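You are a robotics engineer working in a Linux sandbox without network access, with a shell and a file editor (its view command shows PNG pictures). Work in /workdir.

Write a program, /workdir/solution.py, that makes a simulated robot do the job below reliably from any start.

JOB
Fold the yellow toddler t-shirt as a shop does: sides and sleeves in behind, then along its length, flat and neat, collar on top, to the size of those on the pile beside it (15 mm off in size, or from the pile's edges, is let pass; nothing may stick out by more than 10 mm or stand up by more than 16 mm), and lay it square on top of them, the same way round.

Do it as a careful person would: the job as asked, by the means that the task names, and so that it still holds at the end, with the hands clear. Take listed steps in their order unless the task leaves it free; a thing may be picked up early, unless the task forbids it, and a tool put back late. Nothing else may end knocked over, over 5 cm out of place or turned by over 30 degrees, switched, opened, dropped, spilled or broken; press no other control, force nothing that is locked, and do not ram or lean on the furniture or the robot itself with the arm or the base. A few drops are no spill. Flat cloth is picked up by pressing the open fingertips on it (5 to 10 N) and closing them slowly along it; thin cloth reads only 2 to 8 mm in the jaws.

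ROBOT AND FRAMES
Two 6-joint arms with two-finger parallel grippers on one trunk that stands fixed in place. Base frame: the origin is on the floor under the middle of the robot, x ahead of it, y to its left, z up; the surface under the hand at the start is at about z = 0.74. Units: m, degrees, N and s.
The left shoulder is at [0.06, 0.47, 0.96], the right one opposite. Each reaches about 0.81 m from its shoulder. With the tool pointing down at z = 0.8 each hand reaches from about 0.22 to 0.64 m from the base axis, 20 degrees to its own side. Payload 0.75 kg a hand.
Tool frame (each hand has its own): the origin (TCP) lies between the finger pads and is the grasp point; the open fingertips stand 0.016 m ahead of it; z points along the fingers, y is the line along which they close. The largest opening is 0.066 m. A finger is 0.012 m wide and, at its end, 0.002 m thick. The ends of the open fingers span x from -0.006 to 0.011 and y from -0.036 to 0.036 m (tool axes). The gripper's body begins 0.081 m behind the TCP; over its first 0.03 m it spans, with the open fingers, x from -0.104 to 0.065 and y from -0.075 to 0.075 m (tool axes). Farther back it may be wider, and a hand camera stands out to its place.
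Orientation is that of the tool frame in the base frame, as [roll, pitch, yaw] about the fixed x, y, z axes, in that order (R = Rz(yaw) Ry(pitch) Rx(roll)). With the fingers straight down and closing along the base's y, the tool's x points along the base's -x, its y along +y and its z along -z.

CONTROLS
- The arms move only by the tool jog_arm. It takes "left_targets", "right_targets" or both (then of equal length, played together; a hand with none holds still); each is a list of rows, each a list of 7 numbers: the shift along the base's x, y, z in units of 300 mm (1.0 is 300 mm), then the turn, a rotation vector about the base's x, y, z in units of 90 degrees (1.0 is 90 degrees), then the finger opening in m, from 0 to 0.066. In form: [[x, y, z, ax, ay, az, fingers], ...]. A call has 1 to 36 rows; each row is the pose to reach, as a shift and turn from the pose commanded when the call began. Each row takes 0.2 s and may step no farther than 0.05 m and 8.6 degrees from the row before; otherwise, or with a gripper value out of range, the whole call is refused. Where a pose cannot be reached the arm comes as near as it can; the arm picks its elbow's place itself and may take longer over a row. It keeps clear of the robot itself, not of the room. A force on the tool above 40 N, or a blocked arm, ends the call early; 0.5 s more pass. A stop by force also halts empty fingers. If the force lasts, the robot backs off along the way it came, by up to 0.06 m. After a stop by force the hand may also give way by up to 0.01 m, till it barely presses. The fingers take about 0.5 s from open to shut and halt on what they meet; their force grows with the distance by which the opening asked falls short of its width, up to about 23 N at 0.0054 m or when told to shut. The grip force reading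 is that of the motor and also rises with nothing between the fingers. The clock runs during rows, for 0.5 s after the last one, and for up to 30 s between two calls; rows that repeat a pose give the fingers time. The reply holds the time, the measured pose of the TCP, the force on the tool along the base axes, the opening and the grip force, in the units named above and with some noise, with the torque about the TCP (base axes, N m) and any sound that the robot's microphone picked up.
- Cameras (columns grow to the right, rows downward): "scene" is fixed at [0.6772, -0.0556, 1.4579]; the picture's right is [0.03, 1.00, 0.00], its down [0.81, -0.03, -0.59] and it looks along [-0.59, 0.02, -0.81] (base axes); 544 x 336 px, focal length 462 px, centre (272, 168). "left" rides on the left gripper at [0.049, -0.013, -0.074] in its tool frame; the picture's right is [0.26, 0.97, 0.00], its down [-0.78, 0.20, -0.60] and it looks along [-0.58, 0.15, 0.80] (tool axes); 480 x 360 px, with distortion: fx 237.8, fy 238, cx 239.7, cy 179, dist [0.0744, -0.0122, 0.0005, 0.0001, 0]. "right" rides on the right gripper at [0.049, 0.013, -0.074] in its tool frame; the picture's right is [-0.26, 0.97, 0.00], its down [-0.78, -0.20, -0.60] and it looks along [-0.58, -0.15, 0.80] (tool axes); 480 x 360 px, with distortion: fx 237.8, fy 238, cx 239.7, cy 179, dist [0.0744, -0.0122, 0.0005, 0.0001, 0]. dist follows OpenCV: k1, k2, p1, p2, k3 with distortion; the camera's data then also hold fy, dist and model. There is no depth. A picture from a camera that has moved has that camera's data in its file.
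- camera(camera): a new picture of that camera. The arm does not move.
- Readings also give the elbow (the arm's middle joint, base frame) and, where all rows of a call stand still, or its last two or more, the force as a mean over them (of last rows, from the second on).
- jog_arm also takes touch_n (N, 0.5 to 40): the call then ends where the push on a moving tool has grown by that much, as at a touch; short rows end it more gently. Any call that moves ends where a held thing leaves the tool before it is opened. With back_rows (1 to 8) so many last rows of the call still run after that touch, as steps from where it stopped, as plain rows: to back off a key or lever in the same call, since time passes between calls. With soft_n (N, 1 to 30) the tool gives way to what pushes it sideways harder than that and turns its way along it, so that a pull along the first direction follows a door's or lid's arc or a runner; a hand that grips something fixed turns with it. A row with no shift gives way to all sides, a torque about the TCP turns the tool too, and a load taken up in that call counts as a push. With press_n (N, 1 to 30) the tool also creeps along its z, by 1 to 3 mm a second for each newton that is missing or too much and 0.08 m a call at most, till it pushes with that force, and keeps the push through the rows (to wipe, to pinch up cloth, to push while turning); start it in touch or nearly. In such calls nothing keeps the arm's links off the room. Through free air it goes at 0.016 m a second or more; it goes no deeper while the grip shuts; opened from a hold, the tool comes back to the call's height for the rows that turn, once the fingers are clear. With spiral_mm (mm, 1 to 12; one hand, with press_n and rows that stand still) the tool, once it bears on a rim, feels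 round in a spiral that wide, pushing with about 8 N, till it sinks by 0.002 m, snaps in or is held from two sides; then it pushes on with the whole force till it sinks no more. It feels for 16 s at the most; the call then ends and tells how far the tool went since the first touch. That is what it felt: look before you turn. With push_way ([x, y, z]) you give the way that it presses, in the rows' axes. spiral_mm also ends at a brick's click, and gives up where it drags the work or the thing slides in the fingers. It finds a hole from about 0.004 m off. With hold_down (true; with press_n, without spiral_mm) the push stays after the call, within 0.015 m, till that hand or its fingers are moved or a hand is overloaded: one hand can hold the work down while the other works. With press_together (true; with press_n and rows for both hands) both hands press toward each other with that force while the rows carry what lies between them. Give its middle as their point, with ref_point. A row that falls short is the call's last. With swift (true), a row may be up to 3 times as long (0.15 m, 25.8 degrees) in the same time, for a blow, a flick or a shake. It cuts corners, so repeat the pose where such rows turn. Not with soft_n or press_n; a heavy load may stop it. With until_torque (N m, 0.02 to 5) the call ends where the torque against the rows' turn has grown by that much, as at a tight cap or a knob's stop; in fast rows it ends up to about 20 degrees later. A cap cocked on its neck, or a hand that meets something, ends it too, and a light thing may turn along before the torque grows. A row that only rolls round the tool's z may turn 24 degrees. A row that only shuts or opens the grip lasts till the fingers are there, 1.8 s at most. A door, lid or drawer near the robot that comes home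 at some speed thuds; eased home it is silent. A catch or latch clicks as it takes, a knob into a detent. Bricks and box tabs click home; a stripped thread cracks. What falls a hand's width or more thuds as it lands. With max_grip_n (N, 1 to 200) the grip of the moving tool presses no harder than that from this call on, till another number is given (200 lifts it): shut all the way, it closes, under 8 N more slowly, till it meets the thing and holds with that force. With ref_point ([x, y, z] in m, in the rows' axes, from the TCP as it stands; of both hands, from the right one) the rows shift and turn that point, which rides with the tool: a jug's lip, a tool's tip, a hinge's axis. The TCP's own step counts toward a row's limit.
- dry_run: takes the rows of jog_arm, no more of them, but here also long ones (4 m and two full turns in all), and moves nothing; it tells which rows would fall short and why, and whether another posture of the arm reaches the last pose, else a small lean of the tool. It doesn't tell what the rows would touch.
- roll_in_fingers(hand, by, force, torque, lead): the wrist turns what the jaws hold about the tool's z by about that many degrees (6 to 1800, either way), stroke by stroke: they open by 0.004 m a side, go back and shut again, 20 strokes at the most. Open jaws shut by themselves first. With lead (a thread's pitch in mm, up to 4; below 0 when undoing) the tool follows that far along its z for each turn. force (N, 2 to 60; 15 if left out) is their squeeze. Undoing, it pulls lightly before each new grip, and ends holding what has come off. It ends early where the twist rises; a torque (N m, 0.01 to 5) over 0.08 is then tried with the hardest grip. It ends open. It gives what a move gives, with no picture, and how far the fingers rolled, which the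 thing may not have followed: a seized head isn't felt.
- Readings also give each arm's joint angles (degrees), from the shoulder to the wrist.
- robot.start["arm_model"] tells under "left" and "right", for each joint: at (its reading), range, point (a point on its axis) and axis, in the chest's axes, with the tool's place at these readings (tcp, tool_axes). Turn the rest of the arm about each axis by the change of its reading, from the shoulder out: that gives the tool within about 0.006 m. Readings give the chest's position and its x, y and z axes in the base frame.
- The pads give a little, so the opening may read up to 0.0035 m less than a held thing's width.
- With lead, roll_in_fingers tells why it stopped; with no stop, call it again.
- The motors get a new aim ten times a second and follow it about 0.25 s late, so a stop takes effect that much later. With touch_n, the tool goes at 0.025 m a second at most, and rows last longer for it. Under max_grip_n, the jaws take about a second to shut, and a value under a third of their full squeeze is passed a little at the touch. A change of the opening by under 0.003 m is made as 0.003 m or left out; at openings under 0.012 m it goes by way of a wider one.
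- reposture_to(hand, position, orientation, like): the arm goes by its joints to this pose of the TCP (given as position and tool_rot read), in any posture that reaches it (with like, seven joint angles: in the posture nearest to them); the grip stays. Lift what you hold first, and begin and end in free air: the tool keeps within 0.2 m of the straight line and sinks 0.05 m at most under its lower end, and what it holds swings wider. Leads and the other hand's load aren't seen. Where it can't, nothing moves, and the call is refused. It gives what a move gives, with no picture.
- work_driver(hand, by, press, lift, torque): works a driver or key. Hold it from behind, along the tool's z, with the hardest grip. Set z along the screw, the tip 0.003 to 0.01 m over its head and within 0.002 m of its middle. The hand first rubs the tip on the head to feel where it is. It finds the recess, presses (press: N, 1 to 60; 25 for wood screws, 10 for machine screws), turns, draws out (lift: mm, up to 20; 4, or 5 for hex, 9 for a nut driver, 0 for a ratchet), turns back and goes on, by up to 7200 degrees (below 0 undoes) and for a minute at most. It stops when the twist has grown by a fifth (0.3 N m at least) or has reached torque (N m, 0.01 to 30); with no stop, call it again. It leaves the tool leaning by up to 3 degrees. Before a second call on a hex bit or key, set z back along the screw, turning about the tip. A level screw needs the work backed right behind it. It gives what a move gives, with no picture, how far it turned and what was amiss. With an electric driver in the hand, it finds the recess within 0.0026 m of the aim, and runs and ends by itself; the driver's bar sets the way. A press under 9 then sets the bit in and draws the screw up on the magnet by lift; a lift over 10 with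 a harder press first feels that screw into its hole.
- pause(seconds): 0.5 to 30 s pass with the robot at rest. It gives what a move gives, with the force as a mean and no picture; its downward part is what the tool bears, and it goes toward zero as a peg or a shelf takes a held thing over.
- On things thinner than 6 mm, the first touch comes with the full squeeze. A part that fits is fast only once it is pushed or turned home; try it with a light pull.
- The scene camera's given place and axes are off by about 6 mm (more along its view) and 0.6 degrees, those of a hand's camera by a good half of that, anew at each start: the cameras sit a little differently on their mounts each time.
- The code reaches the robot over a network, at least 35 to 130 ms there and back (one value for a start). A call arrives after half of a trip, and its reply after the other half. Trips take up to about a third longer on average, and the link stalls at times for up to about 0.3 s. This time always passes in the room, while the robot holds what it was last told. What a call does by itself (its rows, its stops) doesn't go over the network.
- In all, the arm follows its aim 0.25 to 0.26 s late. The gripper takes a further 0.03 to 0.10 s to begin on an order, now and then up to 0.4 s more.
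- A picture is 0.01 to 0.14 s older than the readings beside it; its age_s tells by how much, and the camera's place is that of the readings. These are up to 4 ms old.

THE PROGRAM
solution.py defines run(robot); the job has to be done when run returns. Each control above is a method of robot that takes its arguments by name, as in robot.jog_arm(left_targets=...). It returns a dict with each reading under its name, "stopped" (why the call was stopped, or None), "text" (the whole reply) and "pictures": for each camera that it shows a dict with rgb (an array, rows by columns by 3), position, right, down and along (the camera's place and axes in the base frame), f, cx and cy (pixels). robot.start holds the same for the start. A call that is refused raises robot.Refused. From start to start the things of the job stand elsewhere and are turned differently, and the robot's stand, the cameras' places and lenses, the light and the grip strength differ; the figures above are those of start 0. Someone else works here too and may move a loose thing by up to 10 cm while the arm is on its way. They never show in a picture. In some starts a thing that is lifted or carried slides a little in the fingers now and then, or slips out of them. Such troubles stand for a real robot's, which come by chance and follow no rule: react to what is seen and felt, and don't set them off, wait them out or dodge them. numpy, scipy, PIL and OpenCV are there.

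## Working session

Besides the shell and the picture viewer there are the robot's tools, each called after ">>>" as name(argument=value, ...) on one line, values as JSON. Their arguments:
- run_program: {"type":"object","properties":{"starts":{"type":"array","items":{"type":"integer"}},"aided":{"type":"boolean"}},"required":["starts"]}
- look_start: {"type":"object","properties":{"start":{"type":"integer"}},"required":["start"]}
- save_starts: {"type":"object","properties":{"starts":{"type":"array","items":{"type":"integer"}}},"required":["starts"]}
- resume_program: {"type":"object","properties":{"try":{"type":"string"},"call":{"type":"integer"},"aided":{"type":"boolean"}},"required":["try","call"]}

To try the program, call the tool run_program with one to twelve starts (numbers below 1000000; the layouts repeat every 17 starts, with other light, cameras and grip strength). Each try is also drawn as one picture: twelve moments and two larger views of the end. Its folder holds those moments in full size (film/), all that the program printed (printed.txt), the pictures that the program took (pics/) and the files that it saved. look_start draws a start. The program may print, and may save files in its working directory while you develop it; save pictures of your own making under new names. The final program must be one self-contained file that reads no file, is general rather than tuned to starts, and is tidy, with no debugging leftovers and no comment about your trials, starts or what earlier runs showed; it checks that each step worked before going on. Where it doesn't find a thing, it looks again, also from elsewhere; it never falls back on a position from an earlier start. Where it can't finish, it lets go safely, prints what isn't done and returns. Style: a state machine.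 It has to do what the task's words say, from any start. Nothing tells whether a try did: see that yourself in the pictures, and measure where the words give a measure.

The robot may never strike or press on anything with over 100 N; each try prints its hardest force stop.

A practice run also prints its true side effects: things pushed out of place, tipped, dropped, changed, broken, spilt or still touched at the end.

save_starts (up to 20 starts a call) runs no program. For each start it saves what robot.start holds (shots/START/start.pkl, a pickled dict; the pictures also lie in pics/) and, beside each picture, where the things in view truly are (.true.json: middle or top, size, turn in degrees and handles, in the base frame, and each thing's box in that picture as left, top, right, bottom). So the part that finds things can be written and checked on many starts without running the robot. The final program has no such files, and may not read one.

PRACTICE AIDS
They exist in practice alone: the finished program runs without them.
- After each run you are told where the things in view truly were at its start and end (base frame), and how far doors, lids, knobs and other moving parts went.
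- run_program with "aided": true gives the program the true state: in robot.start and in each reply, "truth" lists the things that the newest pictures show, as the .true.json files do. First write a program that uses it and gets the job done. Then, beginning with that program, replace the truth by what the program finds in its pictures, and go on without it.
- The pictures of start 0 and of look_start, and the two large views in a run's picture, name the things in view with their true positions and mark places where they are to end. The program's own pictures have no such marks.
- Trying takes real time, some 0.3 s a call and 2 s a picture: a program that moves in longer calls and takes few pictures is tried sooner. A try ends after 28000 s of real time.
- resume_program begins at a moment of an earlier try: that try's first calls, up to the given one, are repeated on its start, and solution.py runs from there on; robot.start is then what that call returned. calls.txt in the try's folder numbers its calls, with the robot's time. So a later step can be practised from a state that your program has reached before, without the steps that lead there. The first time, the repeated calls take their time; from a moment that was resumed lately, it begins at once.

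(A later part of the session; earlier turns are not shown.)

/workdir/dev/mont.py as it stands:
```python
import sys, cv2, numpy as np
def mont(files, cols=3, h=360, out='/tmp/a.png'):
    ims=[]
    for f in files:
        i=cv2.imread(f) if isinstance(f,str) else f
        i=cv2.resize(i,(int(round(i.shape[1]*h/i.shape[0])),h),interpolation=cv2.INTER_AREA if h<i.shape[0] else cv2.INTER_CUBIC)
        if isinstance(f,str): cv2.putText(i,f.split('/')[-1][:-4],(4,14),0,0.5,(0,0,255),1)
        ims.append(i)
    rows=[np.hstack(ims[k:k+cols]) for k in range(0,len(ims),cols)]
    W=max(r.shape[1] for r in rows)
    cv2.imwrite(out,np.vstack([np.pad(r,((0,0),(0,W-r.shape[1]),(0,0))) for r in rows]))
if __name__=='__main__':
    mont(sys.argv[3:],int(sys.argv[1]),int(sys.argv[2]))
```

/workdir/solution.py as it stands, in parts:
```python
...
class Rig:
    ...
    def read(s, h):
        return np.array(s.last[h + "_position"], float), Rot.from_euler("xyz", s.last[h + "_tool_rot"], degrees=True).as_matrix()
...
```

View /tmp/a.png

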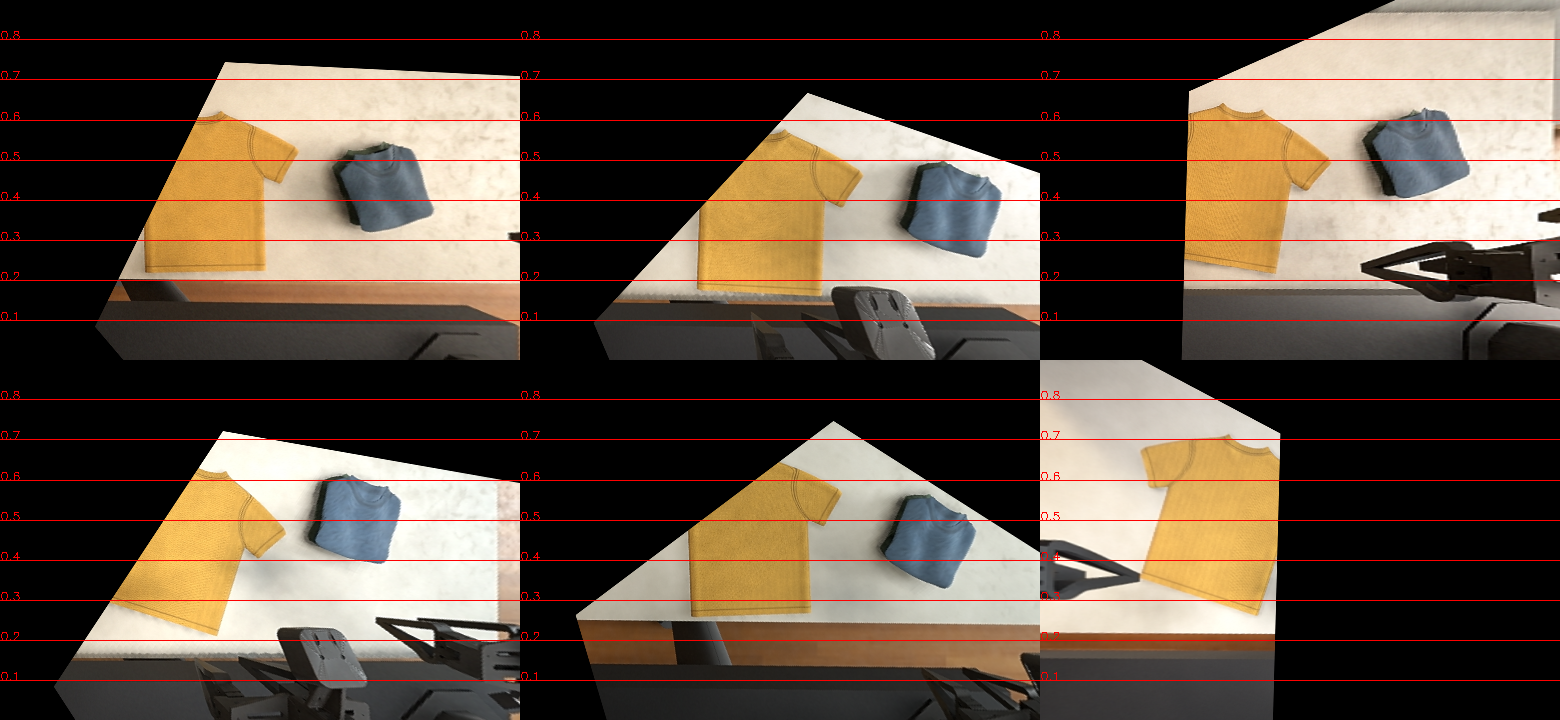

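```bash
cd /workdir/dev; cat > lib1.py <<'E'
import math, time, pickle, os
from collections import namedtuple
import numpy as np, cv2
from scipy.spatial.transform import Rotation as Rot

HANDS = ("left", "right")
UP = np.array([0.0, 0.0, 1.0])
TIP = 0.016
WRIST = 0.200 + TIP
REACH = 0.590
TABLE = 0.74
Pose = namedtuple("Pose", "tip rot grip push", defaults=(0.0,))

def rotv(v): return cv2.Rodrigues(np.asarray(v, float))[0]
def logm(R): return Rot.from_matrix(R).as_rotvec()
def unit(v): v = np.asarray(v, float); return v / np.linalg.norm(v)
def rz(d): return rotv([0, 0, math.radians(d)])
def ry(d): return rotv([0, math.radians(d), 0])
def rx(d): return rotv([math.radians(d), 0, 0])
def attitude(yaw, lean=0.0, side=0.0):
    return rz(yaw) @ rx(side) @ ry(-lean) @ np.diag([-1.0, 1.0, -1.0])

class Arm:
    JOINTS = [0, 1, 3, 4, 5, 6]
    SAG = np.radians([0, 0.14, 0.14, 0.6, 0.6, 0])
    FRICTION = np.radians([0.24, 0.63, 0.46, 0.12, 0.06, 0.31])
    GIVE = np.array([1 / 120, 1 / 150, 1 / 120, 1 / 40, 1 / 40, 1 / 10])
    def __init__(s, name, start):
        s.name = name; s.side = 1 if name == "left" else -1
        m = start["arm_model"][name]; chest = np.array(start["chest position"]); idx = s.JOINTS
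        s.q0 = np.radians(np.array(m["at"])[idx]); s.limits = np.radians(np.array(m["range"])[idx])
        s.points = np.array(m["point"])[idx] + chest
        s.axes = np.array([unit(a) for a in np.array(m["axis"])[idx]])
        s.tcp0 = np.array(m["tcp"]) + chest
        s.rot0 = Rot.from_matrix(np.array(m["tool_axes"]).T).as_matrix()
        s.shoulder = s.points[1]
        s.offsets = np.zeros(6); s.stick = np.zeros(6); s.bias = np.zeros(6)
        s.take(start); s.resync()
    def fk(s, q):
        R, t, P, A = np.eye(3), np.zeros(3), [], []
        for point, axis, angle in zip(s.points, s.axes, q - s.q0):
            P.append(R @ point + t); A.append(R @ axis)
            turn = rotv(axis * angle)
            t = t + R @ (point - turn @ point); R = R @ turn
        P, A, p, R = np.array(P), np.array(A), R @ s.tcp0 + t, R @ s.rot0
        J = np.vstack([np.cross(A, p - P).T, A.T])
        G = np.zeros(6)
        for c, w, n in (((P[1] + P[2]) / 2, 7.8, 2), ((P[2] + P[4]) / 2, 8.8, 4), (P[4] + 0.09 * R[:, 2], 7.8, 6)):
            G[:n] += w * ((c - P[:n])[:, 0] * A[:n, 1] - (c - P[:n])[:, 1] * A[:n, 0])
        return p, R, J, G
    def ik(s, p, R, q):
        w = np.array([1, 1, 1, 0.2, 0.2, 0.2])
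        for _ in range(40):
            pp, RR, J, _ = s.fk(q)
            e = w * np.r_[p - pp, cv2.Rodrigues(R @ RR.T)[0].ravel()]
            if np.linalg.norm(e) < 1e-4: break
            J = J * w[:, None]
            dq = J.T @ np.linalg.solve(J @ J.T + 2e-5 * np.eye(6), e)
            q = np.clip(q + dq * min(1, 0.3 / np.abs(dq).max()), s.limits[:, 0], s.limits[:, 1])
        return q, np.linalg.norm(e)
    def take(s, r):
        s.q = np.radians(np.array(r[s.name + "_joint angles"])[s.JOINTS])
        s.read_p = np.array(r[s.name + "_position"], float)
        s.read_R = Rot.from_euler("xyz", r[s.name + "_tool_rot"], degrees=True).as_matrix()
        s.opening = r[s.name + "_opening"]; s.force = np.array(r[s.name + "_ft_force"])
    def where(s):
        p0, R0 = s.fk(s.q)[:2]; p1, R1 = s.fk(s.q + s.offsets)[:2]
        R = R1 @ R0.T @ s.read_R
        return s.read_p + p1 - p0 + TIP * R[:, 2], R
    def resync(s):
        s.stick = np.zeros(6); s.bias = np.zeros(6); s.q_goal = s.q.copy()
        s.goal = Pose(*s.where(), min(s.opening, 0.066))
        s.sent = s.command(s.goal)
    def command(s, pose):
        q, miss = s.ik(pose.tip - TIP * pose.rot[:, 2], pose.rot, s.q_goal + s.offsets)
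        if miss > 0.002: LOG(f"   IK miss {s.name} {miss:.4f} {np.degrees(q).round(0)}")
        J, G = s.fk(q)[2:]
        q = q - s.offsets
        s.stick = np.clip(s.stick + 2 * (q - s.q_goal), -s.FRICTION, s.FRICTION)
        s.q_goal = q
        p, R = s.fk(q - s.SAG * G + s.stick - s.GIVE * J[2] * pose.push)[:2]
        s.goal = pose
        return p + s.bias[:3], rotv(s.bias[3:]) @ R
    def error(s):
        tip, R = s.where()
        return np.r_[s.goal.tip - tip, logm(s.goal.rot @ R.T)]
    def within_reach(s, tip, R, axis=None):
        """Lean R outward (about axis, if given) till the wrist is in reach."""
        out = np.cross(tip - s.shoulder, UP)
        axis = unit(out) if axis is None else axis * np.sign(axis @ out)
        for lean in np.radians(np.arange(0, 60, 0.5)):
            Q = rotv(axis * lean) @ R
            if np.linalg.norm(tip - WRIST * Q[:, 2] - s.shoulder) <= REACH: break
        return Q

def blend(a, b, t):
    return Pose(a.tip + (b.tip - a.tip) * t, rotv(logm(b.rot @ a.rot.T) * t) @ a.rot, a.grip + (b.grip - a.grip) * t, a.push + (b.push - a.push) * t)

_log = []
def LOG(x):
    with open("log.txt", "a") as f: f.write(x + "\n")

class Rig:
    def __init__(s, robot):
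        s.robot = robot; s.last = robot.start; s.n = 0; s.rec = []
        s.arms = {h: Arm(h, robot.start) for h in HANDS}
    def take(s, r):
        s.last = r; s.n += 1
        for a in s.arms.values(): a.take(r)
    def play(s, paths, tag="", learn=0.0, **kw):
        n = len(next(iter(paths.values()))); size = math.ceil(n / math.ceil(n / 36))
        for k in range(0, n, size):
            args = {}
            for h, path in paths.items():
                arm = s.arms[h]; p0, R0 = arm.sent; rows = []
                for pose in path[k:k + size]:
                    p, R = arm.command(pose)
                    dp, dw = p - arm.sent[0], logm(R @ arm.sent[1].T)
                    f = min(1, 0.049 / (np.linalg.norm(dp) + 1e-9), 0.148 / (np.linalg.norm(dw) + 1e-9))
                    p, R = arm.sent = arm.sent[0] + f * dp, rotv(f * dw) @ arm.sent[1]
                    rows.append([*((p - p0) / 0.3).tolist(), *(logm(R @ R0.T) / (math.pi / 2)).tolist(), float(np.clip(pose.grip, 0, 0.066))])
                args[h + "_targets"] = rows
            s.take(s.robot.jog_arm(**args, **kw))
            L = s.last
            LOG(f"[{s.n} {tag}] t={L['clock']} " + " | ".join(l[:200] for l in L["text"].split("\n") if "row" in l or "sound" in l or "heard" in l))
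            for h in paths:
                a = s.arms[h]; e = a.error()
                LOG(f"    {h[0]} tip={np.round(a.where()[0],4).tolist()} err={np.round(-1000*e[:3],1).tolist()} rerr={np.round(-np.degrees(e[3:]),1).tolist()} F={L[h+'_ft_force']} o={a.opening} g={L[h+'_finger_force']} q={np.degrees(a.q).round().astype(int).tolist()}")
                s.rec.append(dict(n=s.n, tag=tag, h=h, q=a.q, q_goal=a.q_goal, sent=a.sent, bias=a.bias.copy(), read={k: v for k, v in L.items() if k != "pictures"}, goal=tuple(a.goal)))
            if L["stopped"]:
                for h in paths:
                    g = s.arms[h].goal.grip; s.arms[h].resync(); s.arms[h].goal = s.arms[h].goal._replace(grip=g)
                return False
        for h in paths:
            a = s.arms[h]; e = a.error()
            a.bias += learn * np.r_[e[:3] - np.cross(e[3:], TIP * a.goal.rot[:, 2]), e[3:]]
        return True
    def leg(s, starts, goals, step=0.035, turn=7.0, n=1):
        for h, b in goals.items():
            a = starts[h]
            n = max(n, math.ceil(np.linalg.norm(b.tip - a.tip) / step), math.ceil(np.degrees(np.linalg.norm(logm(b.rot @ a.rot.T))) / turn))
        paths = {h: [blend(starts[h], b, (k + 1) / n) for k in range(n)] for h, b in goals.items()}
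        return {h: [p._replace(rot=s.arms[h].within_reach(p.tip, p.rot)) for p in path] for h, path in paths.items()}
    def go(s, *stages, step=0.035, turn=7.0, n=1, hold=0, **kw):
        now = {h: s.arms[h].goal for h in stages[0]}; paths = {h: [] for h in now}
        for goals in stages:
            for h, path in s.leg(now, goals, step, turn, n).items(): paths[h] += path
            now = goals
        return s.play({h: p + p[-1:] * hold for h, p in paths.items()}, **kw)
    def now(s, h, d=(0, 0, 0), **kw):
        g = s.arms[h].goal
        return g._replace(tip=g.tip + d, **kw)
    def pic(s, cam):
        s.take(s.robot.camera(camera=cam))
        s.rec.append(dict(s.last, n=s.n, cam=cam))
        return s.last["pictures"][cam]
    def truth(s):
        t = s.last["truth"]; t = t["things"] if isinstance(t, dict) else t
        t = [x for x in t if "yellow" in x["name"]]
        if t: LOG(f"    TRUTH {t[0]['own_corners']} neck {t[0]['neck']} top {t[0]['top_z']} c {t[0]['centre']} box {t[0]['corners']}"); return t[0]
    def save(s, name):
        pickle.dump(s.rec, open("rec.pkl", "wb"))
        pickle.dump(({h: dict(a.__dict__, goal=tuple(a.goal)) for h, a in s.arms.items()}, s.n), open(f"state_{name}.pkl", "wb"))
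        LOG(f"== saved {name} at call {s.n}")
    def load(s, path):
        d, s.n = pickle.load(open(path, "rb"))
        for h, a in s.arms.items(): a.__dict__.update(d[h]); a.goal = Pose(*a.goal)

class Frame:
    def __init__(s, o, yaw): s.o = np.array([o[0], o[1], TABLE]); s.yaw = yaw; s.R = rz(yaw)
    def at(s, u, v, z=0.0): return s.o + s.R @ np.array([u, v, z])
def true_frame(T):
    c = np.array(T["own_corners"])[:, :2]; o = (c[0] + c[1]) / 2; v = (c[1] - c[0]) + (c[2] - c[3])
    u = unit((c[2] + c[3]) / 2 - o) + unit(np.array(T["neck"][:2]) - o) + 2 * unit([v[1], -v[0]]); u = unit(u)
    return Frame(o - 0.0075 * u, math.degrees(math.atan2(u[1], u[0])))
def start_no():
    import re
    m = re.search(r"start(\d+)", os.getcwd()); return int(m.group(1)) if m else -1
E
cat > e3.py <<'E'
def run(robot):
    g = Rig(robot); print(os.getcwd(), start_no(), os.path.exists("/workdir/dev/lib1.py"))
    var = (start_no() // 17) % 4
    F = true_frame(g.truth()); N = Frame([0.25, 0.0], 0)
    # where can the tool go near the platform?
    for yaw in (0, 90, -90):
        for x in (0.19, 0.21, 0.23, 0.25):
            a = g.arms["right"]; p0, R0 = a.sent; R = attitude(yaw); p = np.array([x, -0.1, 0.757])
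            rows = [[*((q - p0) / 0.3).tolist(), *(logm(R @ R0.T) / (math.pi / 2)).tolist(), 0.04] for q in (p + [0, 0, 0.15], p)]
            if var == 0: LOG(f"{yaw} {x} " + robot.dry_run(right_targets=rows)["text"][:300]); g.n += 1
    u, v = [(0.27, 0.12), (0.33, 0.13), (0.20, 0.13), (0.27, 0.12)][var]
    grip = [0.0, 0.0, 0.0, 0.04][var]
    def at(Fr, z, push=0):
        o = {}
        for h, a in g.arms.items():
            tip = Fr.at(u, a.side * v, z); R = attitude(Fr.yaw - a.side * 45)
            o[h] = Pose(tip, a.within_reach(tip, R, R[:, 1]), grip, push)
        return o
    g.go(at(F, 0.03), hold=1, learn=1, tag="hover")
    g.go(at(F, 0.015), hold=1, learn=1, tag="hover")
    for push in ([0, 3, 6, 9, 4] if var == 0 else [4]):
        g.go(at(F, 0.002, push), n=2, hold=1, tag=f"push {push}")
    g.go(at(N, 0.002, 4), step=0.008, hold=1, tag="drag")
    g.go(at(N, 0.05), hold=0, tag="up")
    g.go({h: Pose(np.array([0.36, a.side * 0.15, 1.1]), attitude(0), 0.066) for h, a in g.arms.items()}, learn=1, hold=1, tag="look")
    g.pic("left"); g.pic("right"); g.pic("scene"); g.truth()
    g.save("drag")
E
cat lib1.py e3.py > ../solution.py
```

```text
(no output)
```

>>> run_program(starts=[7,24,41,58], aided=true)

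```text
start 7: the program crashed; ended at 18 s after 23 calls; force stops 0; side effects: none; picture: runs/005_start7/film.png
truly, at the start (base frame, m): yellow toddler t-shirt middle [0.411, 0.018, 0.742], its own corners (two of the hem, then the upper outer ends) [[0.202, -0.127, 0.742], [0.21, 0.174, 0.742], [0.518, 0.245, 0.743], [0.506, -0.215, 0.743]], the middle of its top edge [0.591, 0.013, 0.742], 100% lying open; folded blue t-shirt middle [0.337, -0.364, 0.77], turned -73.0 degrees; folded green t-shirt middle [0.345, -0.364, 0.75], turned -75.0 degrees
truly, at the end (base frame, m): yellow toddler t-shirt middle [0.452, 0.003, 0.742], its own corners (two of the hem, then the upper outer ends) [[0.251, -0.15, 0.742], [0.248, 0.151, 0.742], [0.538, 0.231, 0.741], [0.558, -0.224, 0.742]], the middle of its top edge [0.63, 0.008, 0.742], 100% lying open; folded blue t-shirt middle [0.337, -0.364, 0.77], turned -73.0 degrees; folded green t-shirt middle [0.345, -0.364, 0.75], turned -75.0 degrees
/workdir/runs/005_start7 7 True
Traceback (most recent call last):
  File "solution.py", line 204, in run
    g.pic("left"); g.pic("right"); g.pic("scene"); g.truth()
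    ~~~~~^^^^^^^^
  File "solution.py", line 154, in pic
    s.take(s.robot.camera(camera=cam))
    ~~~~~~^^^^^^^^^^^^^^^^^^^^^^^^^^^^
  File "solution.py", line 109, in take
    for a in s.arms.values(): a.take(r)
                              ~~~~~~^^^
  File "solution.py", line 62, in take
    s.q = np.radians(np.array(r[s.name + "_joint angles"])[s.JOINTS])
                              ~^^^^^^^^^^^^^^^^^^^^^^^^^^
KeyError: 'left_joint angles'

start 24: the program crashed; ended at 12 s after 7 calls; force stops 0; side effects: none; picture: runs/005_start24/film.png
truly, at the start (base frame, m): yellow toddler t-shirt middle [0.411, 0.018, 0.742], its own corners (two of the hem, then the upper outer ends) [[0.202, -0.127, 0.742], [0.21, 0.174, 0.742], [0.518, 0.245, 0.743], [0.506, -0.215, 0.743]], the middle of its top edge [0.591, 0.013, 0.742], 100% lying open; folded blue t-shirt middle [0.337, -0.364, 0.77], turned -73.0 degrees; folded green t-shirt middle [0.345, -0.364, 0.75], turned -75.0 degrees
truly, at the end (base frame, m): yellow toddler t-shirt middle [0.462, 0.004, 0.742], its own corners (two of the hem, then the upper outer ends) [[0.256, -0.145, 0.742], [0.258, 0.156, 0.742], [0.567, 0.229, 0.742], [0.562, -0.225, 0.742]], the middle of its top edge [0.64, 0.004, 0.742], 100% lying open; folded blue t-shirt middle [0.337, -0.364, 0.77], turned -73.0 degrees; folded green t-shirt middle [0.345, -0.364, 0.75], turned -75.0 degrees
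/workdir/runs/005_start24 24 True
Traceback (most recent call last):
  File "solution.py", line 204, in run
    g.pic("left"); g.pic("right"); g.pic("scene"); g.truth()
    ~~~~~^^^^^^^^
  File "solution.py", line 154, in pic
    s.take(s.robot.camera(camera=cam))
    ~~~~~~^^^^^^^^^^^^^^^^^^^^^^^^^^^^
  File "solution.py", line 109, in take
    for a in s.arms.values(): a.take(r)
                              ~~~~~~^^^
  File "solution.py", line 62, in take
    s.q = np.radians(np.array(r[s.name + "_joint angles"])[s.JOINTS])
                              ~^^^^^^^^^^^^^^^^^^^^^^^^^^
KeyError: 'left_joint angles'

start 41: the program crashed; ended at 11 s after 7 calls; force stops 0; side effects: none; picture: runs/005_start41/film.png
truly, at the start (base frame, m): yellow toddler t-shirt middle [0.411, 0.018, 0.742], its own corners (two of the hem, then the upper outer ends) [[0.202, -0.127, 0.742], [0.21, 0.174, 0.742], [0.518, 0.245, 0.743], [0.506, -0.215, 0.743]], the middle of its top edge [0.591, 0.013, 0.742], 100% lying open; folded blue t-shirt middle [0.337, -0.364, 0.77], turned -73.0 degrees; folded green t-shirt middle [0.345, -0.364, 0.75], turned -75.0 degrees
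truly, at the end (base frame, m): yellow toddler t-shirt middle [0.438, 0.008, 0.744], its own corners (two of the hem, then the upper outer ends) [[0.246, -0.14, 0.742], [0.255, 0.161, 0.742], [0.518, 0.238, 0.743], [0.526, -0.22, 0.742]], the middle of its top edge [0.603, 0.011, 0.742], 98% lying open; folded blue t-shirt middle [0.337, -0.364, 0.77], turned -73.0 degrees; folded green t-shirt middle [0.345, -0.364, 0.75], turned -75.0 degrees
/workdir/runs/005_start41 41 True
Traceback (most recent call last):
  File "solution.py", line 204, in run
    g.pic("left"); g.pic("right"); g.pic("scene"); g.truth()
    ~~~~~^^^^^^^^
  File "solution.py", line 154, in pic
    s.take(s.robot.camera(camera=cam))
    ~~~~~~^^^^^^^^^^^^^^^^^^^^^^^^^^^^
  File "solution.py", line 109, in take
    for a in s.arms.values(): a.take(r)
                              ~~~~~~^^^
  File "solution.py", line 62, in take
    s.q = np.radians(np.array(r[s.name + "_joint angles"])[s.JOINTS])
                              ~^^^^^^^^^^^^^^^^^^^^^^^^^^
KeyError: 'left_joint angles'

start 58: the program crashed; ended at 11 s after 7 calls; force stops 0; side effects: none; picture: runs/005_start58/film.png
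truly, at the start (base frame, m): yellow toddler t-shirt middle [0.411, 0.018, 0.742], its own corners (two of the hem, then the upper outer ends) [[0.202, -0.127, 0.742], [0.21, 0.174, 0.742], [0.518, 0.245, 0.743], [0.506, -0.215, 0.743]], the middle of its top edge [0.591, 0.013, 0.742], 100% lying open; folded blue t-shirt middle [0.337, -0.364, 0.77], turned -73.0 degrees; folded green t-shirt middle [0.345, -0.364, 0.75], turned -75.0 degrees
truly, at the end (base frame, m): yellow toddler t-shirt middle [0.456, 0.003, 0.742], its own corners (two of the hem, then the upper outer ends) [[0.249, -0.143, 0.742], [0.256, 0.158, 0.743], [0.56, 0.229, 0.741], [0.555, -0.228, 0.742]], the middle of its top edge [0.635, 0.001, 0.742], 100% lying open; folded blue t-shirt middle [0.337, -0.364, 0.77], turned -73.0 degrees; folded green t-shirt middle [0.345, -0.364, 0.75], turned -75.0 degrees
/workdir/runs/005_start58 58 True
Traceback (most recent call last):
  File "solution.py", line 204, in run
    g.pic("left"); g.pic("right"); g.pic("scene"); g.truth()
    ~~~~~^^^^^^^^
  File "solution.py", line 154, in pic
    s.take(s.robot.camera(camera=cam))
    ~~~~~~^^^^^^^^^^^^^^^^^^^^^^^^^^^^
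  File "solution.py", line 109, in take
    for a in s.arms.values(): a.take(r)
                              ~~~~~~^^^
  File "solution.py", line 62, in take
    s.q = np.radians(np.array(r[s.name + "_joint angles"])[s.JOINTS])
                              ~^^^^^^^^^^^^^^^^^^^^^^^^^^
KeyError: 'left_joint angles'
```

```bash
cd /workdir/runs; cat 005_start7/log.txt | cut -c1-330
```

```text
    TRUTH [[0.202, -0.127, 0.742], [0.21, 0.174, 0.742], [0.518, 0.245, 0.743], [0.506, -0.215, 0.743]] neck [0.591, 0.013, 0.742] top 0.748 c [0.411, 0.018, 0.742] box [[0.21, 0.174, 0.742], [0.202, -0.127, 0.742], [0.506, -0.215, 0.743], [0.518, 0.245, 0.743]]
0 0.19 right hand would fall short: row 2 (row 2: the arm would meet the robot's body; short by 0.078 m and 0.0 degrees; no clear posture reaches the last pose from here; it does with the tool turned by [0.0, 30.0, 0.0] degrees about the base axes)
0 0.21 right hand would fall short: row 2 (row 2: the arm would meet the robot's body; short by 0.011 m and 0.0 degrees; no clear posture reaches the last pose from here; it does with the tool turned by [0.0, 15.0, 0.0] degrees about the base axes)
0 0.23 right hand would fall short: row 2 (row 2: the arm would meet the robot's body; short by 0.011 m and 0.0 degrees; no clear posture reaches the last pose from here; it does with the tool turned by [-11.0, 11.0, 0.0] degrees about the base axes)
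0 0.25 every row is in reach
90 0.19 right hand would fall short: row 2 (row 2: the arm would meet the robot's body; short by 0.095 m and 0.0 degrees; no clear posture reaches the last pose from here)
90 0.21 right hand would fall short: row 2 (row 2: the arm would meet the robot's body; short by 0.095 m and 0.0 degrees; no clear posture reaches the last pose from here)
90 0.23 right hand would fall short: row 2 (row 2: the arm would meet the robot's body; short by 0.054 m and 0.0 degrees; no clear posture reaches the last pose from here; it does with the tool turned by [-11.0, 11.0, 0.0] degrees about the base axes)
90 0.25 right hand would fall short: row 2 (row 2: the arm would meet the robot's body; short by 0.003 m and 0.0 degrees; no clear posture reaches the last pose from here; it does with the tool turned by [-11.0, 11.0, 0.0] degrees about the base axes)
-90 0.19 right hand would fall short: row 2 (row 2: the arm would meet the robot's body; short by 0.095 m and 0.0 degrees; no clear posture reaches the last pose from here)
-90 0.21 right hand would fall short: row 2 (row 2: the arm would meet the robot's body; short by 0.095 m and 0.0 degrees; no clear posture reaches the last pose from here)
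-90 0.23 right hand would fall short: row 2 (row 2: the arm would meet the robot's body; short by 0.054 m and 0.0 degrees; no clear posture reaches the last pose from here; it does with the tool turned by [0.0, 15.0, 0.0] degrees about the base axes)
-90 0.25 right hand would fall short: row 2 (row 2: the arm would meet the robot's body; short by 0.003 m and 0.0 degrees; no clear posture reaches the last pose from here; it does with the tool turned by [0.0, 15.0, 0.0] degrees about the base axes)
[13 hover] t=3.8 
    l tip=[0.4729, 0.1383, 0.7672] err=[1.3, 1.9, -2.8] rerr=[-0.0, 0.0, 0.3] F=[-3.5, 3.1, 0.2] o=0.0 g=19.7 q=[39, 48, 69, 0, 63, -7]
    r tip=[0.4642, -0.1032, 0.7702] err=[-1.0, 0.3, 0.2] rerr=[0.0, 0.1, 0.0] F=[-3.6, -3.2, 1.3] o=0.0 g=17.5 q=[42, 51, 62, 0, 67, -1]
[14 hover] t=4.8 
    l tip=[0.4744, 0.1372, 0.7577] err=[2.8, 0.8, 2.7] rerr=[-0.4, -0.3, 0.2] F=[0.3, 0.9, 2.0] o=0.0 g=19.5 q=[39, 49, 69, 0, 62, -8]
    r tip=[0.4654, -0.1022, 0.7545] err=[0.3, 1.4, -0.5] rerr=[0.1, -0.1, 0.1] F=[-1.0, -1.0, 1.8] o=0.0 g=17.4 q=[42, 52, 62, 0, 65, -2]
[15 push 0] t=6.1 
    l tip=[0.4716, 0.1385, 0.7417] err=[0.0, 2.1, -0.3] rerr=[0.1, 0.2, 0.1] F=[-0.5, 1.3, 1.9] o=0.0 g=19.5 q=[39, 50, 70, 0, 60, -8]
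    r tip=[0.464, -0.1031, 0.7434] err=[-1.1, 0.4, 1.4] rerr=[-0.1, 0.2, 0.2] F=[-1.7, -2.1, 2.6] o=0.0 g=17.2 q=[42, 54, 62, 0, 64, -2]
[16 push 3] t=7.3 
    l tip=[0.4711, 0.1389, 0.7404] err=[-0.5, 2.5, -1.6] rerr=[0.1, 0.3, 0.1] F=[1.1, 0.0, 6.0] o=0.0 g=19.4 q=[39, 50, 69, 0, 61, -8]
    r tip=[0.4644, -0.1028, 0.7429] err=[-0.8, 0.7, 0.9] rerr=[0.0, 0.1, 0.2] F=[-2.1, -2.7, 9.0] o=0.0 g=17.5 q=[42, 54, 62, 0, 64, -2]
[17 push 6] t=8.5 
    l tip=[0.4711, 0.139, 0.7401] err=[-0.5, 2.6, -1.9] rerr=[0.3, 0.3, 0.1] F=[1.5, 0.2, 10.7] o=0.0 g=19.9 q=[39, 50, 69, 0, 61, -8]
    r tip=[0.4645, -0.1027, 0.7428] err=[-0.7, 0.8, 0.8] rerr=[0.0, 0.1, 0.2] F=[1.5, 0.3, 12.3] o=0.0 g=17.6 q=[42, 54, 62, 0, 64, -2]
[18 push 9] t=9.7 
    l tip=[0.4712, 0.1389, 0.74] err=[-0.4, 2.5, -2.0] rerr=[0.2, 0.2, 0.0] F=[1.3, -0.1, 16.1] o=0.0 g=19.5 q=[39, 50, 69, 0, 60, -8]
    r tip=[0.4646, -0.1027, 0.7427] err=[-0.6, 0.8, 0.7] rerr=[-0.0, -0.0, 0.2] F=[1.3, 2.3, 17.5] o=0.0 g=17.0 q=[42, 54, 62, 0, 64, -2]
[19 push 4] t=11.0 
    l tip=[0.4709, 0.1392, 0.7402] err=[-0.7, 2.8, -1.8] rerr=[0.4, 0.3, 0.0] F=[1.2, -0.4, 7.6] o=0.0 g=19.7 q=[39, 50, 69, 0, 61, -8]
    r tip=[0.4645, -0.1028, 0.7429] err=[-0.7, 0.7, 0.9] rerr=[-0.1, 0.1, 0.2] F=[0.7, 2.0, 9.6] o=0.0 g=16.7 q=[42, 54, 62, 0, 64, -2]
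[20 drag] t=13.4 
    l tip=[0.5104, 0.1161, 0.7399] err=[-9.6, -3.9, -2.1] rerr=[0.4, 0.8, -1.0] F=[-6.8, 4.6, 8.3] o=0.0 g=19.3 q=[38, 61, 47, 0, 72, -8]
    r tip=[0.5129, -0.112, 0.7427] err=[-7.1, 8.0, 0.7] rerr=[0.1, 0.6, 0.5] F=[-6.7, -2.9, 9.8] o=0.0 g=17.4 q=[38, 62, 46, 0, 73, -7]
[21 up] t=14.4 
    l tip=[0.5127, 0.1185, 0.7829] err=[-7.3, -1.5, -7.1] rerr=[0.5, 0.8, -0.7] F=[-0.8, -0.3, -1.4] o=0.0 g=19.8 q=[38, 58, 46, 0, 77, -8]
    r tip=[0.5219, -0.1253, 0.784] err=[1.9, -5.3, -6.0] rerr=[-0.4, 0.4, -0.1] F=[0.4, -0.3, -1.4] o=0.0 g=17.6 q=[37, 58, 45, 0, 77, -8]
[22 look] t=17.5 
    l tip=[0.3547, 0.1459, 1.0965] err=[-5.3, -4.1, -3.5] rerr=[0.6, 0.5, -0.2] F=[-1.2, 1.0, -1.5] o=0.066 g=0.1 q=[48, 19, 54, 0, 108, 47]
    r tip=[0.3616, -0.1509, 1.1] err=[1.6, -0.9, 0.0] rerr=[0.0, 0.2, -0.1] F=[-0.5, -1.7, -2.1] o=0.0657 g=0.1 q=[47, 19, 53, 0, 108, 47]
```

```bash
cd /workdir/dev; python3 - <<'E'
s=open('lib1.py').read()
s=s.replace("""        s.take(s.robot.camera(camera=cam))
        s.rec.append(dict(s.last, n=s.n, cam=cam))
        return s.last["pictures"][cam]""","""        r = s.robot.camera(camera=cam); s.n += 1; s.seen = r
        s.rec.append(dict(pic=r["pictures"][cam], n=s.n, cam=cam, q=s.arms[cam].q if cam in s.arms else None, keys=list(r), truth=r.get("truth")))
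        return r["pictures"][cam]""")
s=s.replace('''t = s.last["truth"]; t''','''t = s.seen["truth"]; t''').replace("s.last = robot.start;","s.seen = s.last = robot.start;")
s=s.replace("GIVE = np.array([1 / 120, 1 / 150, 1 / 120, 1 / 40, 1 / 40, 1 / 10])","GIVE = 1 / np.array([200, 250, 200, 65, 65, 16])")
s+='''
def drag(g, F, N, u=0.335, v=0.125):
    def at(Fr, z, push=0):
        o = {}
        for h, a in g.arms.items():
            tip = Fr.at(u, a.side * v, z); R = attitude(Fr.yaw - a.side * 45)
            o[h] = Pose(tip, a.within_reach(tip, R, R[:, 1]), 0.0, push)
        return o
    g.go(at(F, 0.025), hold=1, learn=1, tag="hover")
    g.go(at(F, 0.002), at(F, 0.002, 3), at(N, 0.002, 3), step=0.008, hold=1, tag="drag")
    g.go(at(N, 0.002), at(N, 0.05), tag="up")
def look(g, tag="look"):
    g.go({h: Pose(np.array([0.40, a.side * 0.14, 1.08]), attitude(0), 0.066) for h, a in g.arms.items()}, learn=0.5, hold=1, tag=tag)
    g.pic("left"); g.pic("right"); g.pic("scene"); return g.truth()
def jaws(arm, inner, out, width, z=0.0, push=0.0, yaw_hint=None, scoop=0.0):
    """Pose with one fingertip at inner and the other width away along out."""
    yaw = math.degrees(math.atan2(out[1], out[0])) - 90
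    mid = -arm.side * 45 if yaw_hint is None else yaw_hint
    yaw = mid + (yaw - mid + 90) % 180 - 90
    R = attitude(yaw); tip = inner + out * width / 2 + UP * z
    R = arm.within_reach(inner + out * 0.02, R, R[:, 1])
    return Pose(tip, R, width, push)
def pinch(g, spec, push=6, tag="pinch", pics=False):
    """spec: hand -> (inner, out, width)"""
    P = lambda f, z, push=0: {h: jaws(g.arms[h], i, o, w * f, z, push) for h, (i, o, w) in spec.items()}
    g.go(P(1, 0.06), P(1, 0.022), hold=1, learn=1, tag=tag + " hover")
    g.go(P(1, 0.001), P(1, 0.001, push), step=0.008, n=2, hold=1, tag=tag + " press")
    if pics: [g.pic(h) for h in spec]
    g.go(P(0, 0.001, push), n=8, hold=2, tag=tag + " shut")
    if pics: [g.pic(h) for h in spec]
def arc(g, ends, height=0.8, n=16, t0=0, t1=1, starts=None, **kw):
    paths = {}
    for h, end in ends.items():
        a = starts[h]._replace(push=0); r = np.linalg.norm((end - a.tip)[:2]) / 2; path = []
        for t in np.linspace(t0, t1, int(round(n * (t1 - t0))) + 1)[1:]:
            tip = a.tip + (end - a.tip) * (1 - math.cos(math.pi * t)) / 2 + UP * height * r * math.sin(math.pi * t)
            path.append(Pose(tip, g.arms[h].within_reach(tip, a.rot), 0.0))
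        paths[h] = path
    g.play(paths, **kw)
def release(g, hands, width=0.03):
    g.go({h: g.now(h, grip=width) for h in hands}, n=3, hold=1, tag="open")
    g.go({h: g.now(h, UP * 0.08) for h in hands}, step=0.02, tag="off")
'''
open('lib1.py','w').write(s)
E
cat > e4.py <<'E'
def run(robot):
    g = Rig(robot)
    var = (start_no() // 17) % 4
    F = true_frame(g.truth()); N = Frame([0.268, 0.0], 0)
    drag(g, F, N)
    F = true_frame(look(g)); g.save("drag")
    U, V = F.R[:, 0], F.R[:, 1]; m = 0.092
    def fold(spec):
        pinch(g, {h: (F.at(u, v), o, w) for h, (u, v, o, w) in spec.items()}, pics=True)
        starts = {h: g.now(h) for h in spec}; ends = {h: F.at(u, 2 * m - v, 0.012) for h, (u, v, o, w) in spec.items()}
        arc(g, ends, starts=starts, t1=0.5, tag="arc1"); g.pic("scene"); g.truth()
        arc(g, ends, starts=starts, t0=0.5, tag="arc2"); g.pic("scene"); g.truth(); [g.pic(h) for h in HANDS]
        release(g, spec); g.pic("scene"); g.truth()
    sleeve = (0.298, 0.213, V, 0.04); hem = (0.02, 0.13, V, 0.035)
    if var == 0: fold({"left": sleeve, "right": (0.02, 0.137, -U, 0.035)})
    else: g.go({"right": Pose(np.array([0.42, -0.22, 0.98]), attitude(70, 0), 0.066)}, tag="watch")
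    if var == 1: fold({"left": sleeve}); fold({"left": hem})
    if var == 2: fold({"left": hem}); fold({"left": sleeve})
    if var == 3: fold({"left": (0.242, 0.175, V, 0.04)})
    look(g); g.save("side")
E
cat lib1.py e4.py > ../solution.py
```

```text
(no output)
```

>>> run_program(starts=[7,24,41,58], aided=true)

```text
start 7: the program ran to its end; ended at 42 s after 27 calls; force stops 0; side effects: none; picture: runs/006_start7/film.png
truly, at the start (base frame, m): yellow toddler t-shirt middle [0.411, 0.018, 0.742], its own corners (two of the hem, then the upper outer ends) [[0.202, -0.127, 0.742], [0.21, 0.174, 0.742], [0.518, 0.245, 0.743], [0.506, -0.215, 0.743]], the middle of its top edge [0.591, 0.013, 0.742], 100% lying open; folded blue t-shirt middle [0.337, -0.364, 0.77], turned -73.0 degrees; folded green t-shirt middle [0.345, -0.364, 0.75], turned -75.0 degrees
truly, at the end (base frame, m): yellow toddler t-shirt middle [0.478, -0.017, 0.744], its own corners (two of the hem, then the upper outer ends) [[0.274, -0.139, 0.742], [0.285, 0.053, 0.763], [0.576, -0.039, 0.756], [0.577, -0.216, 0.741]], the middle of its top edge [0.656, 0.012, 0.742], 76% lying open; folded blue t-shirt middle [0.337, -0.364, 0.77], turned -73.0 degrees; folded green t-shirt middle [0.345, -0.364, 0.75], turned -75.0 degrees

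start 24: the program ran to its end; ended at 49 s after 40 calls; force stops 0; side effects: none; picture: runs/006_start24/film.png
truly, at the start (base frame, m): yellow toddler t-shirt middle [0.411, 0.018, 0.742], its own corners (two of the hem, then the upper outer ends) [[0.202, -0.127, 0.742], [0.21, 0.174, 0.742], [0.518, 0.245, 0.743], [0.506, -0.215, 0.743]], the middle of its top edge [0.591, 0.013, 0.742], 100% lying open; folded blue t-shirt middle [0.337, -0.364, 0.77], turned -73.0 degrees; folded green t-shirt middle [0.345, -0.364, 0.75], turned -75.0 degrees
truly, at the end (base frame, m): yellow toddler t-shirt middle [0.478, -0.017, 0.744], its own corners (two of the hem, then the upper outer ends) [[0.277, -0.148, 0.742], [0.273, 0.08, 0.747], [0.569, -0.034, 0.758], [0.584, -0.22, 0.742]], the middle of its top edge [0.657, 0.01, 0.742], 82% lying open; folded blue t-shirt middle [0.337, -0.364, 0.77], turned -73.0 degrees; folded green t-shirt middle [0.345, -0.364, 0.75], turned -75.0 degrees

start 41: the program ran to its end; ended at 48 s after 40 calls; force stops 0; side effects: none; picture: runs/006_start41/film.png
truly, at the start (base frame, m): yellow toddler t-shirt middle [0.411, 0.018, 0.742], its own corners (two of the hem, then the upper outer ends) [[0.202, -0.127, 0.742], [0.21, 0.174, 0.742], [0.518, 0.245, 0.743], [0.506, -0.215, 0.743]], the middle of its top edge [0.591, 0.013, 0.742], 100% lying open; folded blue t-shirt middle [0.337, -0.364, 0.77], turned -73.0 degrees; folded green t-shirt middle [0.345, -0.364, 0.75], turned -75.0 degrees
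truly, at the end (base frame, m): yellow toddler t-shirt middle [0.477, -0.02, 0.744], its own corners (two of the hem, then the upper outer ends) [[0.27, -0.138, 0.742], [0.276, 0.067, 0.748], [0.569, -0.034, 0.766], [0.575, -0.225, 0.742]], the middle of its top edge [0.657, 0.004, 0.742], 80% lying open; folded blue t-shirt middle [0.337, -0.364, 0.77], turned -73.0 degrees; folded green t-shirt middle [0.345, -0.364, 0.75], turned -75.0 degrees

start 58: the program ran to its end; ended at 32 s after 26 calls; force stops 0; side effects: none; picture: runs/006_start58/film.png
truly, at the start (base frame, m): yellow toddler t-shirt middle [0.411, 0.018, 0.742], its own corners (two of the hem, then the upper outer ends) [[0.202, -0.127, 0.742], [0.21, 0.174, 0.742], [0.518, 0.245, 0.743], [0.506, -0.215, 0.743]], the middle of its top edge [0.591, 0.013, 0.742], 100% lying open; folded blue t-shirt middle [0.337, -0.364, 0.77], turned -73.0 degrees; folded green t-shirt middle [0.345, -0.364, 0.75], turned -75.0 degrees
truly, at the end (base frame, m): yellow toddler t-shirt middle [0.475, -0.014, 0.744], its own corners (two of the hem, then the upper outer ends) [[0.27, -0.143, 0.742], [0.271, 0.084, 0.75], [0.549, 0.07, 0.762], [0.576, -0.225, 0.742]], the middle of its top edge [0.655, 0.005, 0.742], 86% lying open; folded blue t-shirt middle [0.337, -0.364, 0.77], turned -73.0 degrees; folded green t-shirt middle [0.345, -0.364, 0.75], turned -75.0 degrees
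```

```bash
cd /workdir/runs; cat 006_start7/log.txt | cut -c1-200; ls 006_start*/pics/*.png | tr '\n' ' ' | sed 's/006_start//g; s/pics.//g; s/.png//g'
```

```text
    TRUTH [[0.202, -0.127, 0.742], [0.21, 0.174, 0.742], [0.518, 0.245, 0.743], [0.506, -0.215, 0.743]] neck [0.591, 0.013, 0.742] top 0.748 c [0.411, 0.018, 0.742] box [[0.21, 0.174, 0.742], [0.202, 
[1 hover] t=2.6 
    l tip=[0.5346, 0.1404, 0.7621] err=[-2.2, 0.8, -2.9] rerr=[-0.2, -0.2, 0.3] F=[-5.4, 4.0, 0.2] o=0.0 g=19.7 q=[35, 59, 47, 0, 74, -12]
    r tip=[0.5308, -0.1092, 0.7651] err=[0.8, 1.0, 0.1] rerr=[0.3, 0.3, -0.3] F=[-5.5, -4.2, 1.4] o=0.0 g=17.9 q=[37, 64, 38, 0, 78, -6]
[2 drag] t=6.3 
    l tip=[0.6045, 0.1204, 0.7426] err=[1.5, -4.6, 0.6] rerr=[-0.1, 0.1, -0.4] F=[4.3, -2.1, 7.2] o=0.0 g=19.5 q=[32, 68, 35, 4, 63, -15]
    r tip=[0.6, -0.1188, 0.7445] err=[-3.0, 6.2, 2.5] rerr=[0.0, -0.3, 0.6] F=[-6.1, -2.5, 7.3] o=0.0 g=17.8 q=[32, 66, 38, 4, 61, -15]
[3 up] t=7.6 
    l tip=[0.6022, 0.1249, 0.7863] err=[-0.8, -0.1, -3.7] rerr=[0.6, 0.8, -0.5] F=[3.2, -1.4, -1.0] o=0.0 g=19.5 q=[31, 63, 36, 4, 67, -15]
    r tip=[0.6012, -0.1234, 0.7849] err=[-1.8, 1.6, -5.1] rerr=[-0.4, 0.2, 0.4] F=[6.0, 3.4, -1.6] o=0.0 g=17.6 q=[32, 62, 38, 4, 65, -15]
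[4 look] t=10.6 
    l tip=[0.4009, 0.1407, 1.0816] err=[0.9, 0.7, 1.6] rerr=[0.4, 0.3, -0.0] F=[0.1, 1.1, -2.4] o=0.066 g=0.0 q=[44, 28, 43, 0, 110, 44]
    r tip=[0.3986, -0.1403, 1.0784] err=[-1.4, -0.3, -1.6] rerr=[-0.1, -0.2, 0.5] F=[-0.3, 0.3, -1.3] o=0.066 g=0.0 q=[44, 26, 46, 0, 108, 44]
    TRUTH [[0.271, -0.141, 0.742], [0.279, 0.161, 0.742], [0.589, 0.227, 0.742], [0.575, -0.227, 0.742]] neck [0.658, 0.0, 0.742] top 0.747 c [0.479, 0.004, 0.742] box [[0.279, 0.161, 0.742], [0.271, 
== saved drag at call 7
[8 pinch hover] t=14.9 
    l tip=[0.5738, 0.2351, 0.7644] err=[1.6, 0.7, 2.4] rerr=[-0.1, -0.1, -0.0] F=[0.8, -0.5, 1.6] o=0.04 g=0.1 q=[24, 56, 54, 0, 70, 23]
    r tip=[0.2736, 0.1482, 0.765] err=[-0.4, 1.1, 3.0] rerr=[-0.1, 0.0, 0.5] F=[-2.6, -5.5, 0.1] o=0.0348 g=0.0 q=[69, 65, 36, 7, 62, -22]
[9 pinch press] t=16.7 
    l tip=[0.572, 0.2361, 0.7398] err=[-0.2, 1.7, -1.2] rerr=[0.1, 0.4, 0.1] F=[-0.6, 0.5, 8.6] o=0.0401 g=0.5 q=[24, 58, 54, 0, 68, 23]
    r tip=[0.2744, 0.1484, 0.747] err=[0.4, 1.3, 6.0] rerr=[0.8, -0.5, -0.1] F=[2.7, 3.9, 12.5] o=0.0347 g=0.1 q=[69, 65, 40, 7, 56, -22]
[12 pinch shut] t=19.6 
    l tip=[0.5748, 0.219, 0.7403] err=[3.2, 4.6, -0.7] rerr=[0.1, 0.6, 0.4] F=[-6.1, 5.0, 7.4] o=0.0019 g=25.0 q=[26, 61, 48, 0, 72, 25]
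    r tip=[0.2864, 0.149, 0.7471] err=[-5.0, 2.4, 6.1] rerr=[0.3, -0.1, 0.1] F=[-1.8, -2.8, 11.8] o=0.0024 g=25.1 q=[68, 66, 39, 7, 56, -24]
[15 arc1] t=22.2 
    l tip=[0.5667, 0.0902, 0.8389] err=[-1.4, -3.3, -4.4] rerr=[0.2, 0.4, -0.3] F=[2.9, -1.4, -1.4] o=0.0019 g=25.1 q=[37, 58, 36, 0, 73, 35]
    r tip=[0.2897, 0.0984, 0.777] err=[-0.4, -3.2, -5.5] rerr=[-0.6, 0.1, -0.3] F=[3.0, 4.9, -0.8] o=0.0023 g=24.5 q=[66, 51, 62, 9, 49, -27]
    TRUTH [[0.268, -0.138, 0.742], [0.289, 0.109, 0.781], [0.582, 0.093, 0.844], [0.573, -0.224, 0.743]] neck [0.657, 0.004, 0.742] top 0.844 c [0.477, -0.002, 0.749] box [[0.275, 0.099, 0.75], [0.268
[17 arc2] t=24.6 
    l tip=[0.566, -0.0285, 0.7518] err=[1.5, -1.0, -0.2] rerr=[0.0, 0.3, 0.0] F=[-5.7, 5.8, 2.8] o=0.0018 g=24.9 q=[44, 70, 35, 0, 42, 43]
    r tip=[0.2889, 0.0557, 0.7524] err=[0.1, -0.9, 0.4] rerr=[0.2, -0.4, -0.1] F=[1.2, 0.3, 1.8] o=0.0023 g=24.8 q=[64, 46, 79, 12, 37, -33]
    TRUTH [[0.268, -0.138, 0.742], [0.289, 0.066, 0.757], [0.584, -0.021, 0.757], [0.573, -0.224, 0.743]] neck [0.656, 0.004, 0.742] top 0.78 c [0.476, -0.02, 0.745] box [[0.654, 0.082, 0.746], [0.274
[21 open] t=36.2 
    l tip=[0.5658, -0.0342, 0.755] err=[1.3, -6.7, 3.0] rerr=[-0.9, -0.3, 0.2] F=[2.4, -1.7, 3.2] o=0.0293 g=0.1 q=[45, 70, 35, 0, 41, 43]
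    r tip=[0.2887, 0.0536, 0.7491] err=[-0.2, -3.1, -2.9] rerr=[-0.3, -0.0, -0.5] F=[0.4, 2.0, 3.1] o=0.0304 g=0.1 q=[64, 46, 79, 12, 37, -33]
[22 off] t=37.6 
    l tip=[0.5637, -0.0336, 0.8265] err=[-0.9, -6.2, -5.5] rerr=[-0.1, 0.8, -0.3] F=[-0.5, 0.6, -0.8] o=0.0296 g=0.0 q=[45, 64, 33, 1, 50, 43]
    r tip=[0.29, 0.0546, 0.8282] err=[1.1, -2.1, -3.8] rerr=[-0.3, -0.0, -0.6] F=[0.6, 0.1, -0.9] o=0.0304 g=0.0 q=[64, 38, 76, 10, 47, -30]
    TRUTH [[0.274, -0.139, 0.742], [0.285, 0.053, 0.763], [0.576, -0.039, 0.756], [0.577, -0.216, 0.741]] neck [0.656, 0.012, 0.742] top 0.769 c [0.478, -0.017, 0.744] box [[0.647, 0.094, 0.752], [0.2
[24 look] t=41.2 
    l tip=[0.4009, 0.1355, 1.0775] err=[0.9, -4.5, -2.5] rerr=[0.2, 0.3, -0.3] F=[-0.3, 0.5, -2.3] o=0.0635 g=0.0 q=[44, 29, 42, 0, 110, 44]
    r tip=[0.4031, -0.1419, 1.0775] err=[3.1, -1.9, -2.5] rerr=[-0.1, -0.2, -0.5] F=[-4.1, -3.1, -2.7] o=0.066 g=0.1 q=[44, 27, 45, 0, 108, 44]
    TRUTH [[0.274, -0.139, 0.742], [0.285, 0.053, 0.763], [0.576, -0.039, 0.756], [0.577, -0.216, 0.741]] neck [0.656, 0.012, 0.742] top 0.769 c [0.478, -0.017, 0.744] box [[0.647, 0.094, 0.752], [0.2
== saved side at call 27
24/000_left 24/000_right 24/000_scene 24/006_left 24/007_right 24/008_scene 24/013_left 24/015_left 24/018_scene 24/020_scene 24/021_left 24/022_right 24/025_scene 24/029_left 24/031_left 24/033_scene 24/035_scene 24/036_left 24/037_right 24/040_scene 24/042_left 24/043_right 24/044_scene 41/000_left 41/000_right 41/000_scene 41/006_left 41/007_right 41/008_scene 41/013_left 41/015_left 41/018_scene 41/020_scene 41/021_left 41/022_right 41/025_scene 41/028_left 41/031_left 41/033_scene 41/035_scene 41/036_left 41/037_right 41/040_scene 41/042_left 41/043_right 41/044_scene 58/000_left 58/000_right 58/000_scene 58/006_left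 58/007_right 58/008_scene 58/013_left 58/015_left 58/018_scene 58/020_scene 58/021_left 58/022_right 58/025_scene 58/027_left 58/028_right 58/029_scene 7/000_left 7/000_right 7/000_scene 7/006_left 7/007_right 7/008_scene 7/012_left 7/013_right 7/015_left 7/016_right 7/019_scene 7/021_scene 7/022_left 7/023_right 7/027_scene 7/029_left 7/030_right 7/031_scene 
```

```bash
cd /workdir/runs; python3 ../dev/mont.py 4 300 006_start7/pics/{019_scene,021_scene,031_scene,030_right}.png 006_start24/pics/{020_scene,025_scene,044_scene,043_right}.png 006_start41/pics/{020_scene,025_scene,044_scene,043_right}.png 006_start58/pics/{018_scene,020_scene,029_scene,028_right}.png; cat 006_start7/calls.txt | tr '\n' ';'; ls -l --time-style=full-iso 006_start*/{log.txt,state_drag.pkl} | cut -c30-
```

```text
1 2.6 s jog_arm;2 6.3 s jog_arm;3 7.6 s jog_arm;4 10.6 s jog_arm;5 10.8 s camera;6 10.9 s camera;7 11.0 s camera;8 14.9 s jog_arm;9 16.7 s jog_arm;10 16.8 s camera;11 16.9 s camera;12 19.6 s jog_arm;13 19.7 s camera;14 19.8 s camera;15 22.2 s jog_arm;16 22.3 s camera;17 24.6 s jog_arm;18 24.7 s camera;19 24.8 s camera;20 24.9 s camera;21 36.2 s jog_arm;22 37.6 s jog_arm;23 37.7 s camera;24 41.2 s jog_arm;25 41.3 s camera;26 41.4 s camera;27 41.5 s camera; 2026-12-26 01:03:36.783214858 +0000 006_start24/log.txt
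 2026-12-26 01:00:16.655924727 +0000 006_start24/state_drag.pkl
 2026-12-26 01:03:46.292868960 +0000 006_start41/log.txt
 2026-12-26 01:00:06.779958490 +0000 006_start41/state_drag.pkl
 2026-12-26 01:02:56.355535647 +0000 006_start58/log.txt
 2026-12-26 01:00:35.865432831 +0000 006_start58/state_drag.pkl
 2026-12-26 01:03:56.643274063 +0000 006_start7/log.txt
 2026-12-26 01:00:21.411205518 +0000 006_start7/state_drag.pkl
```

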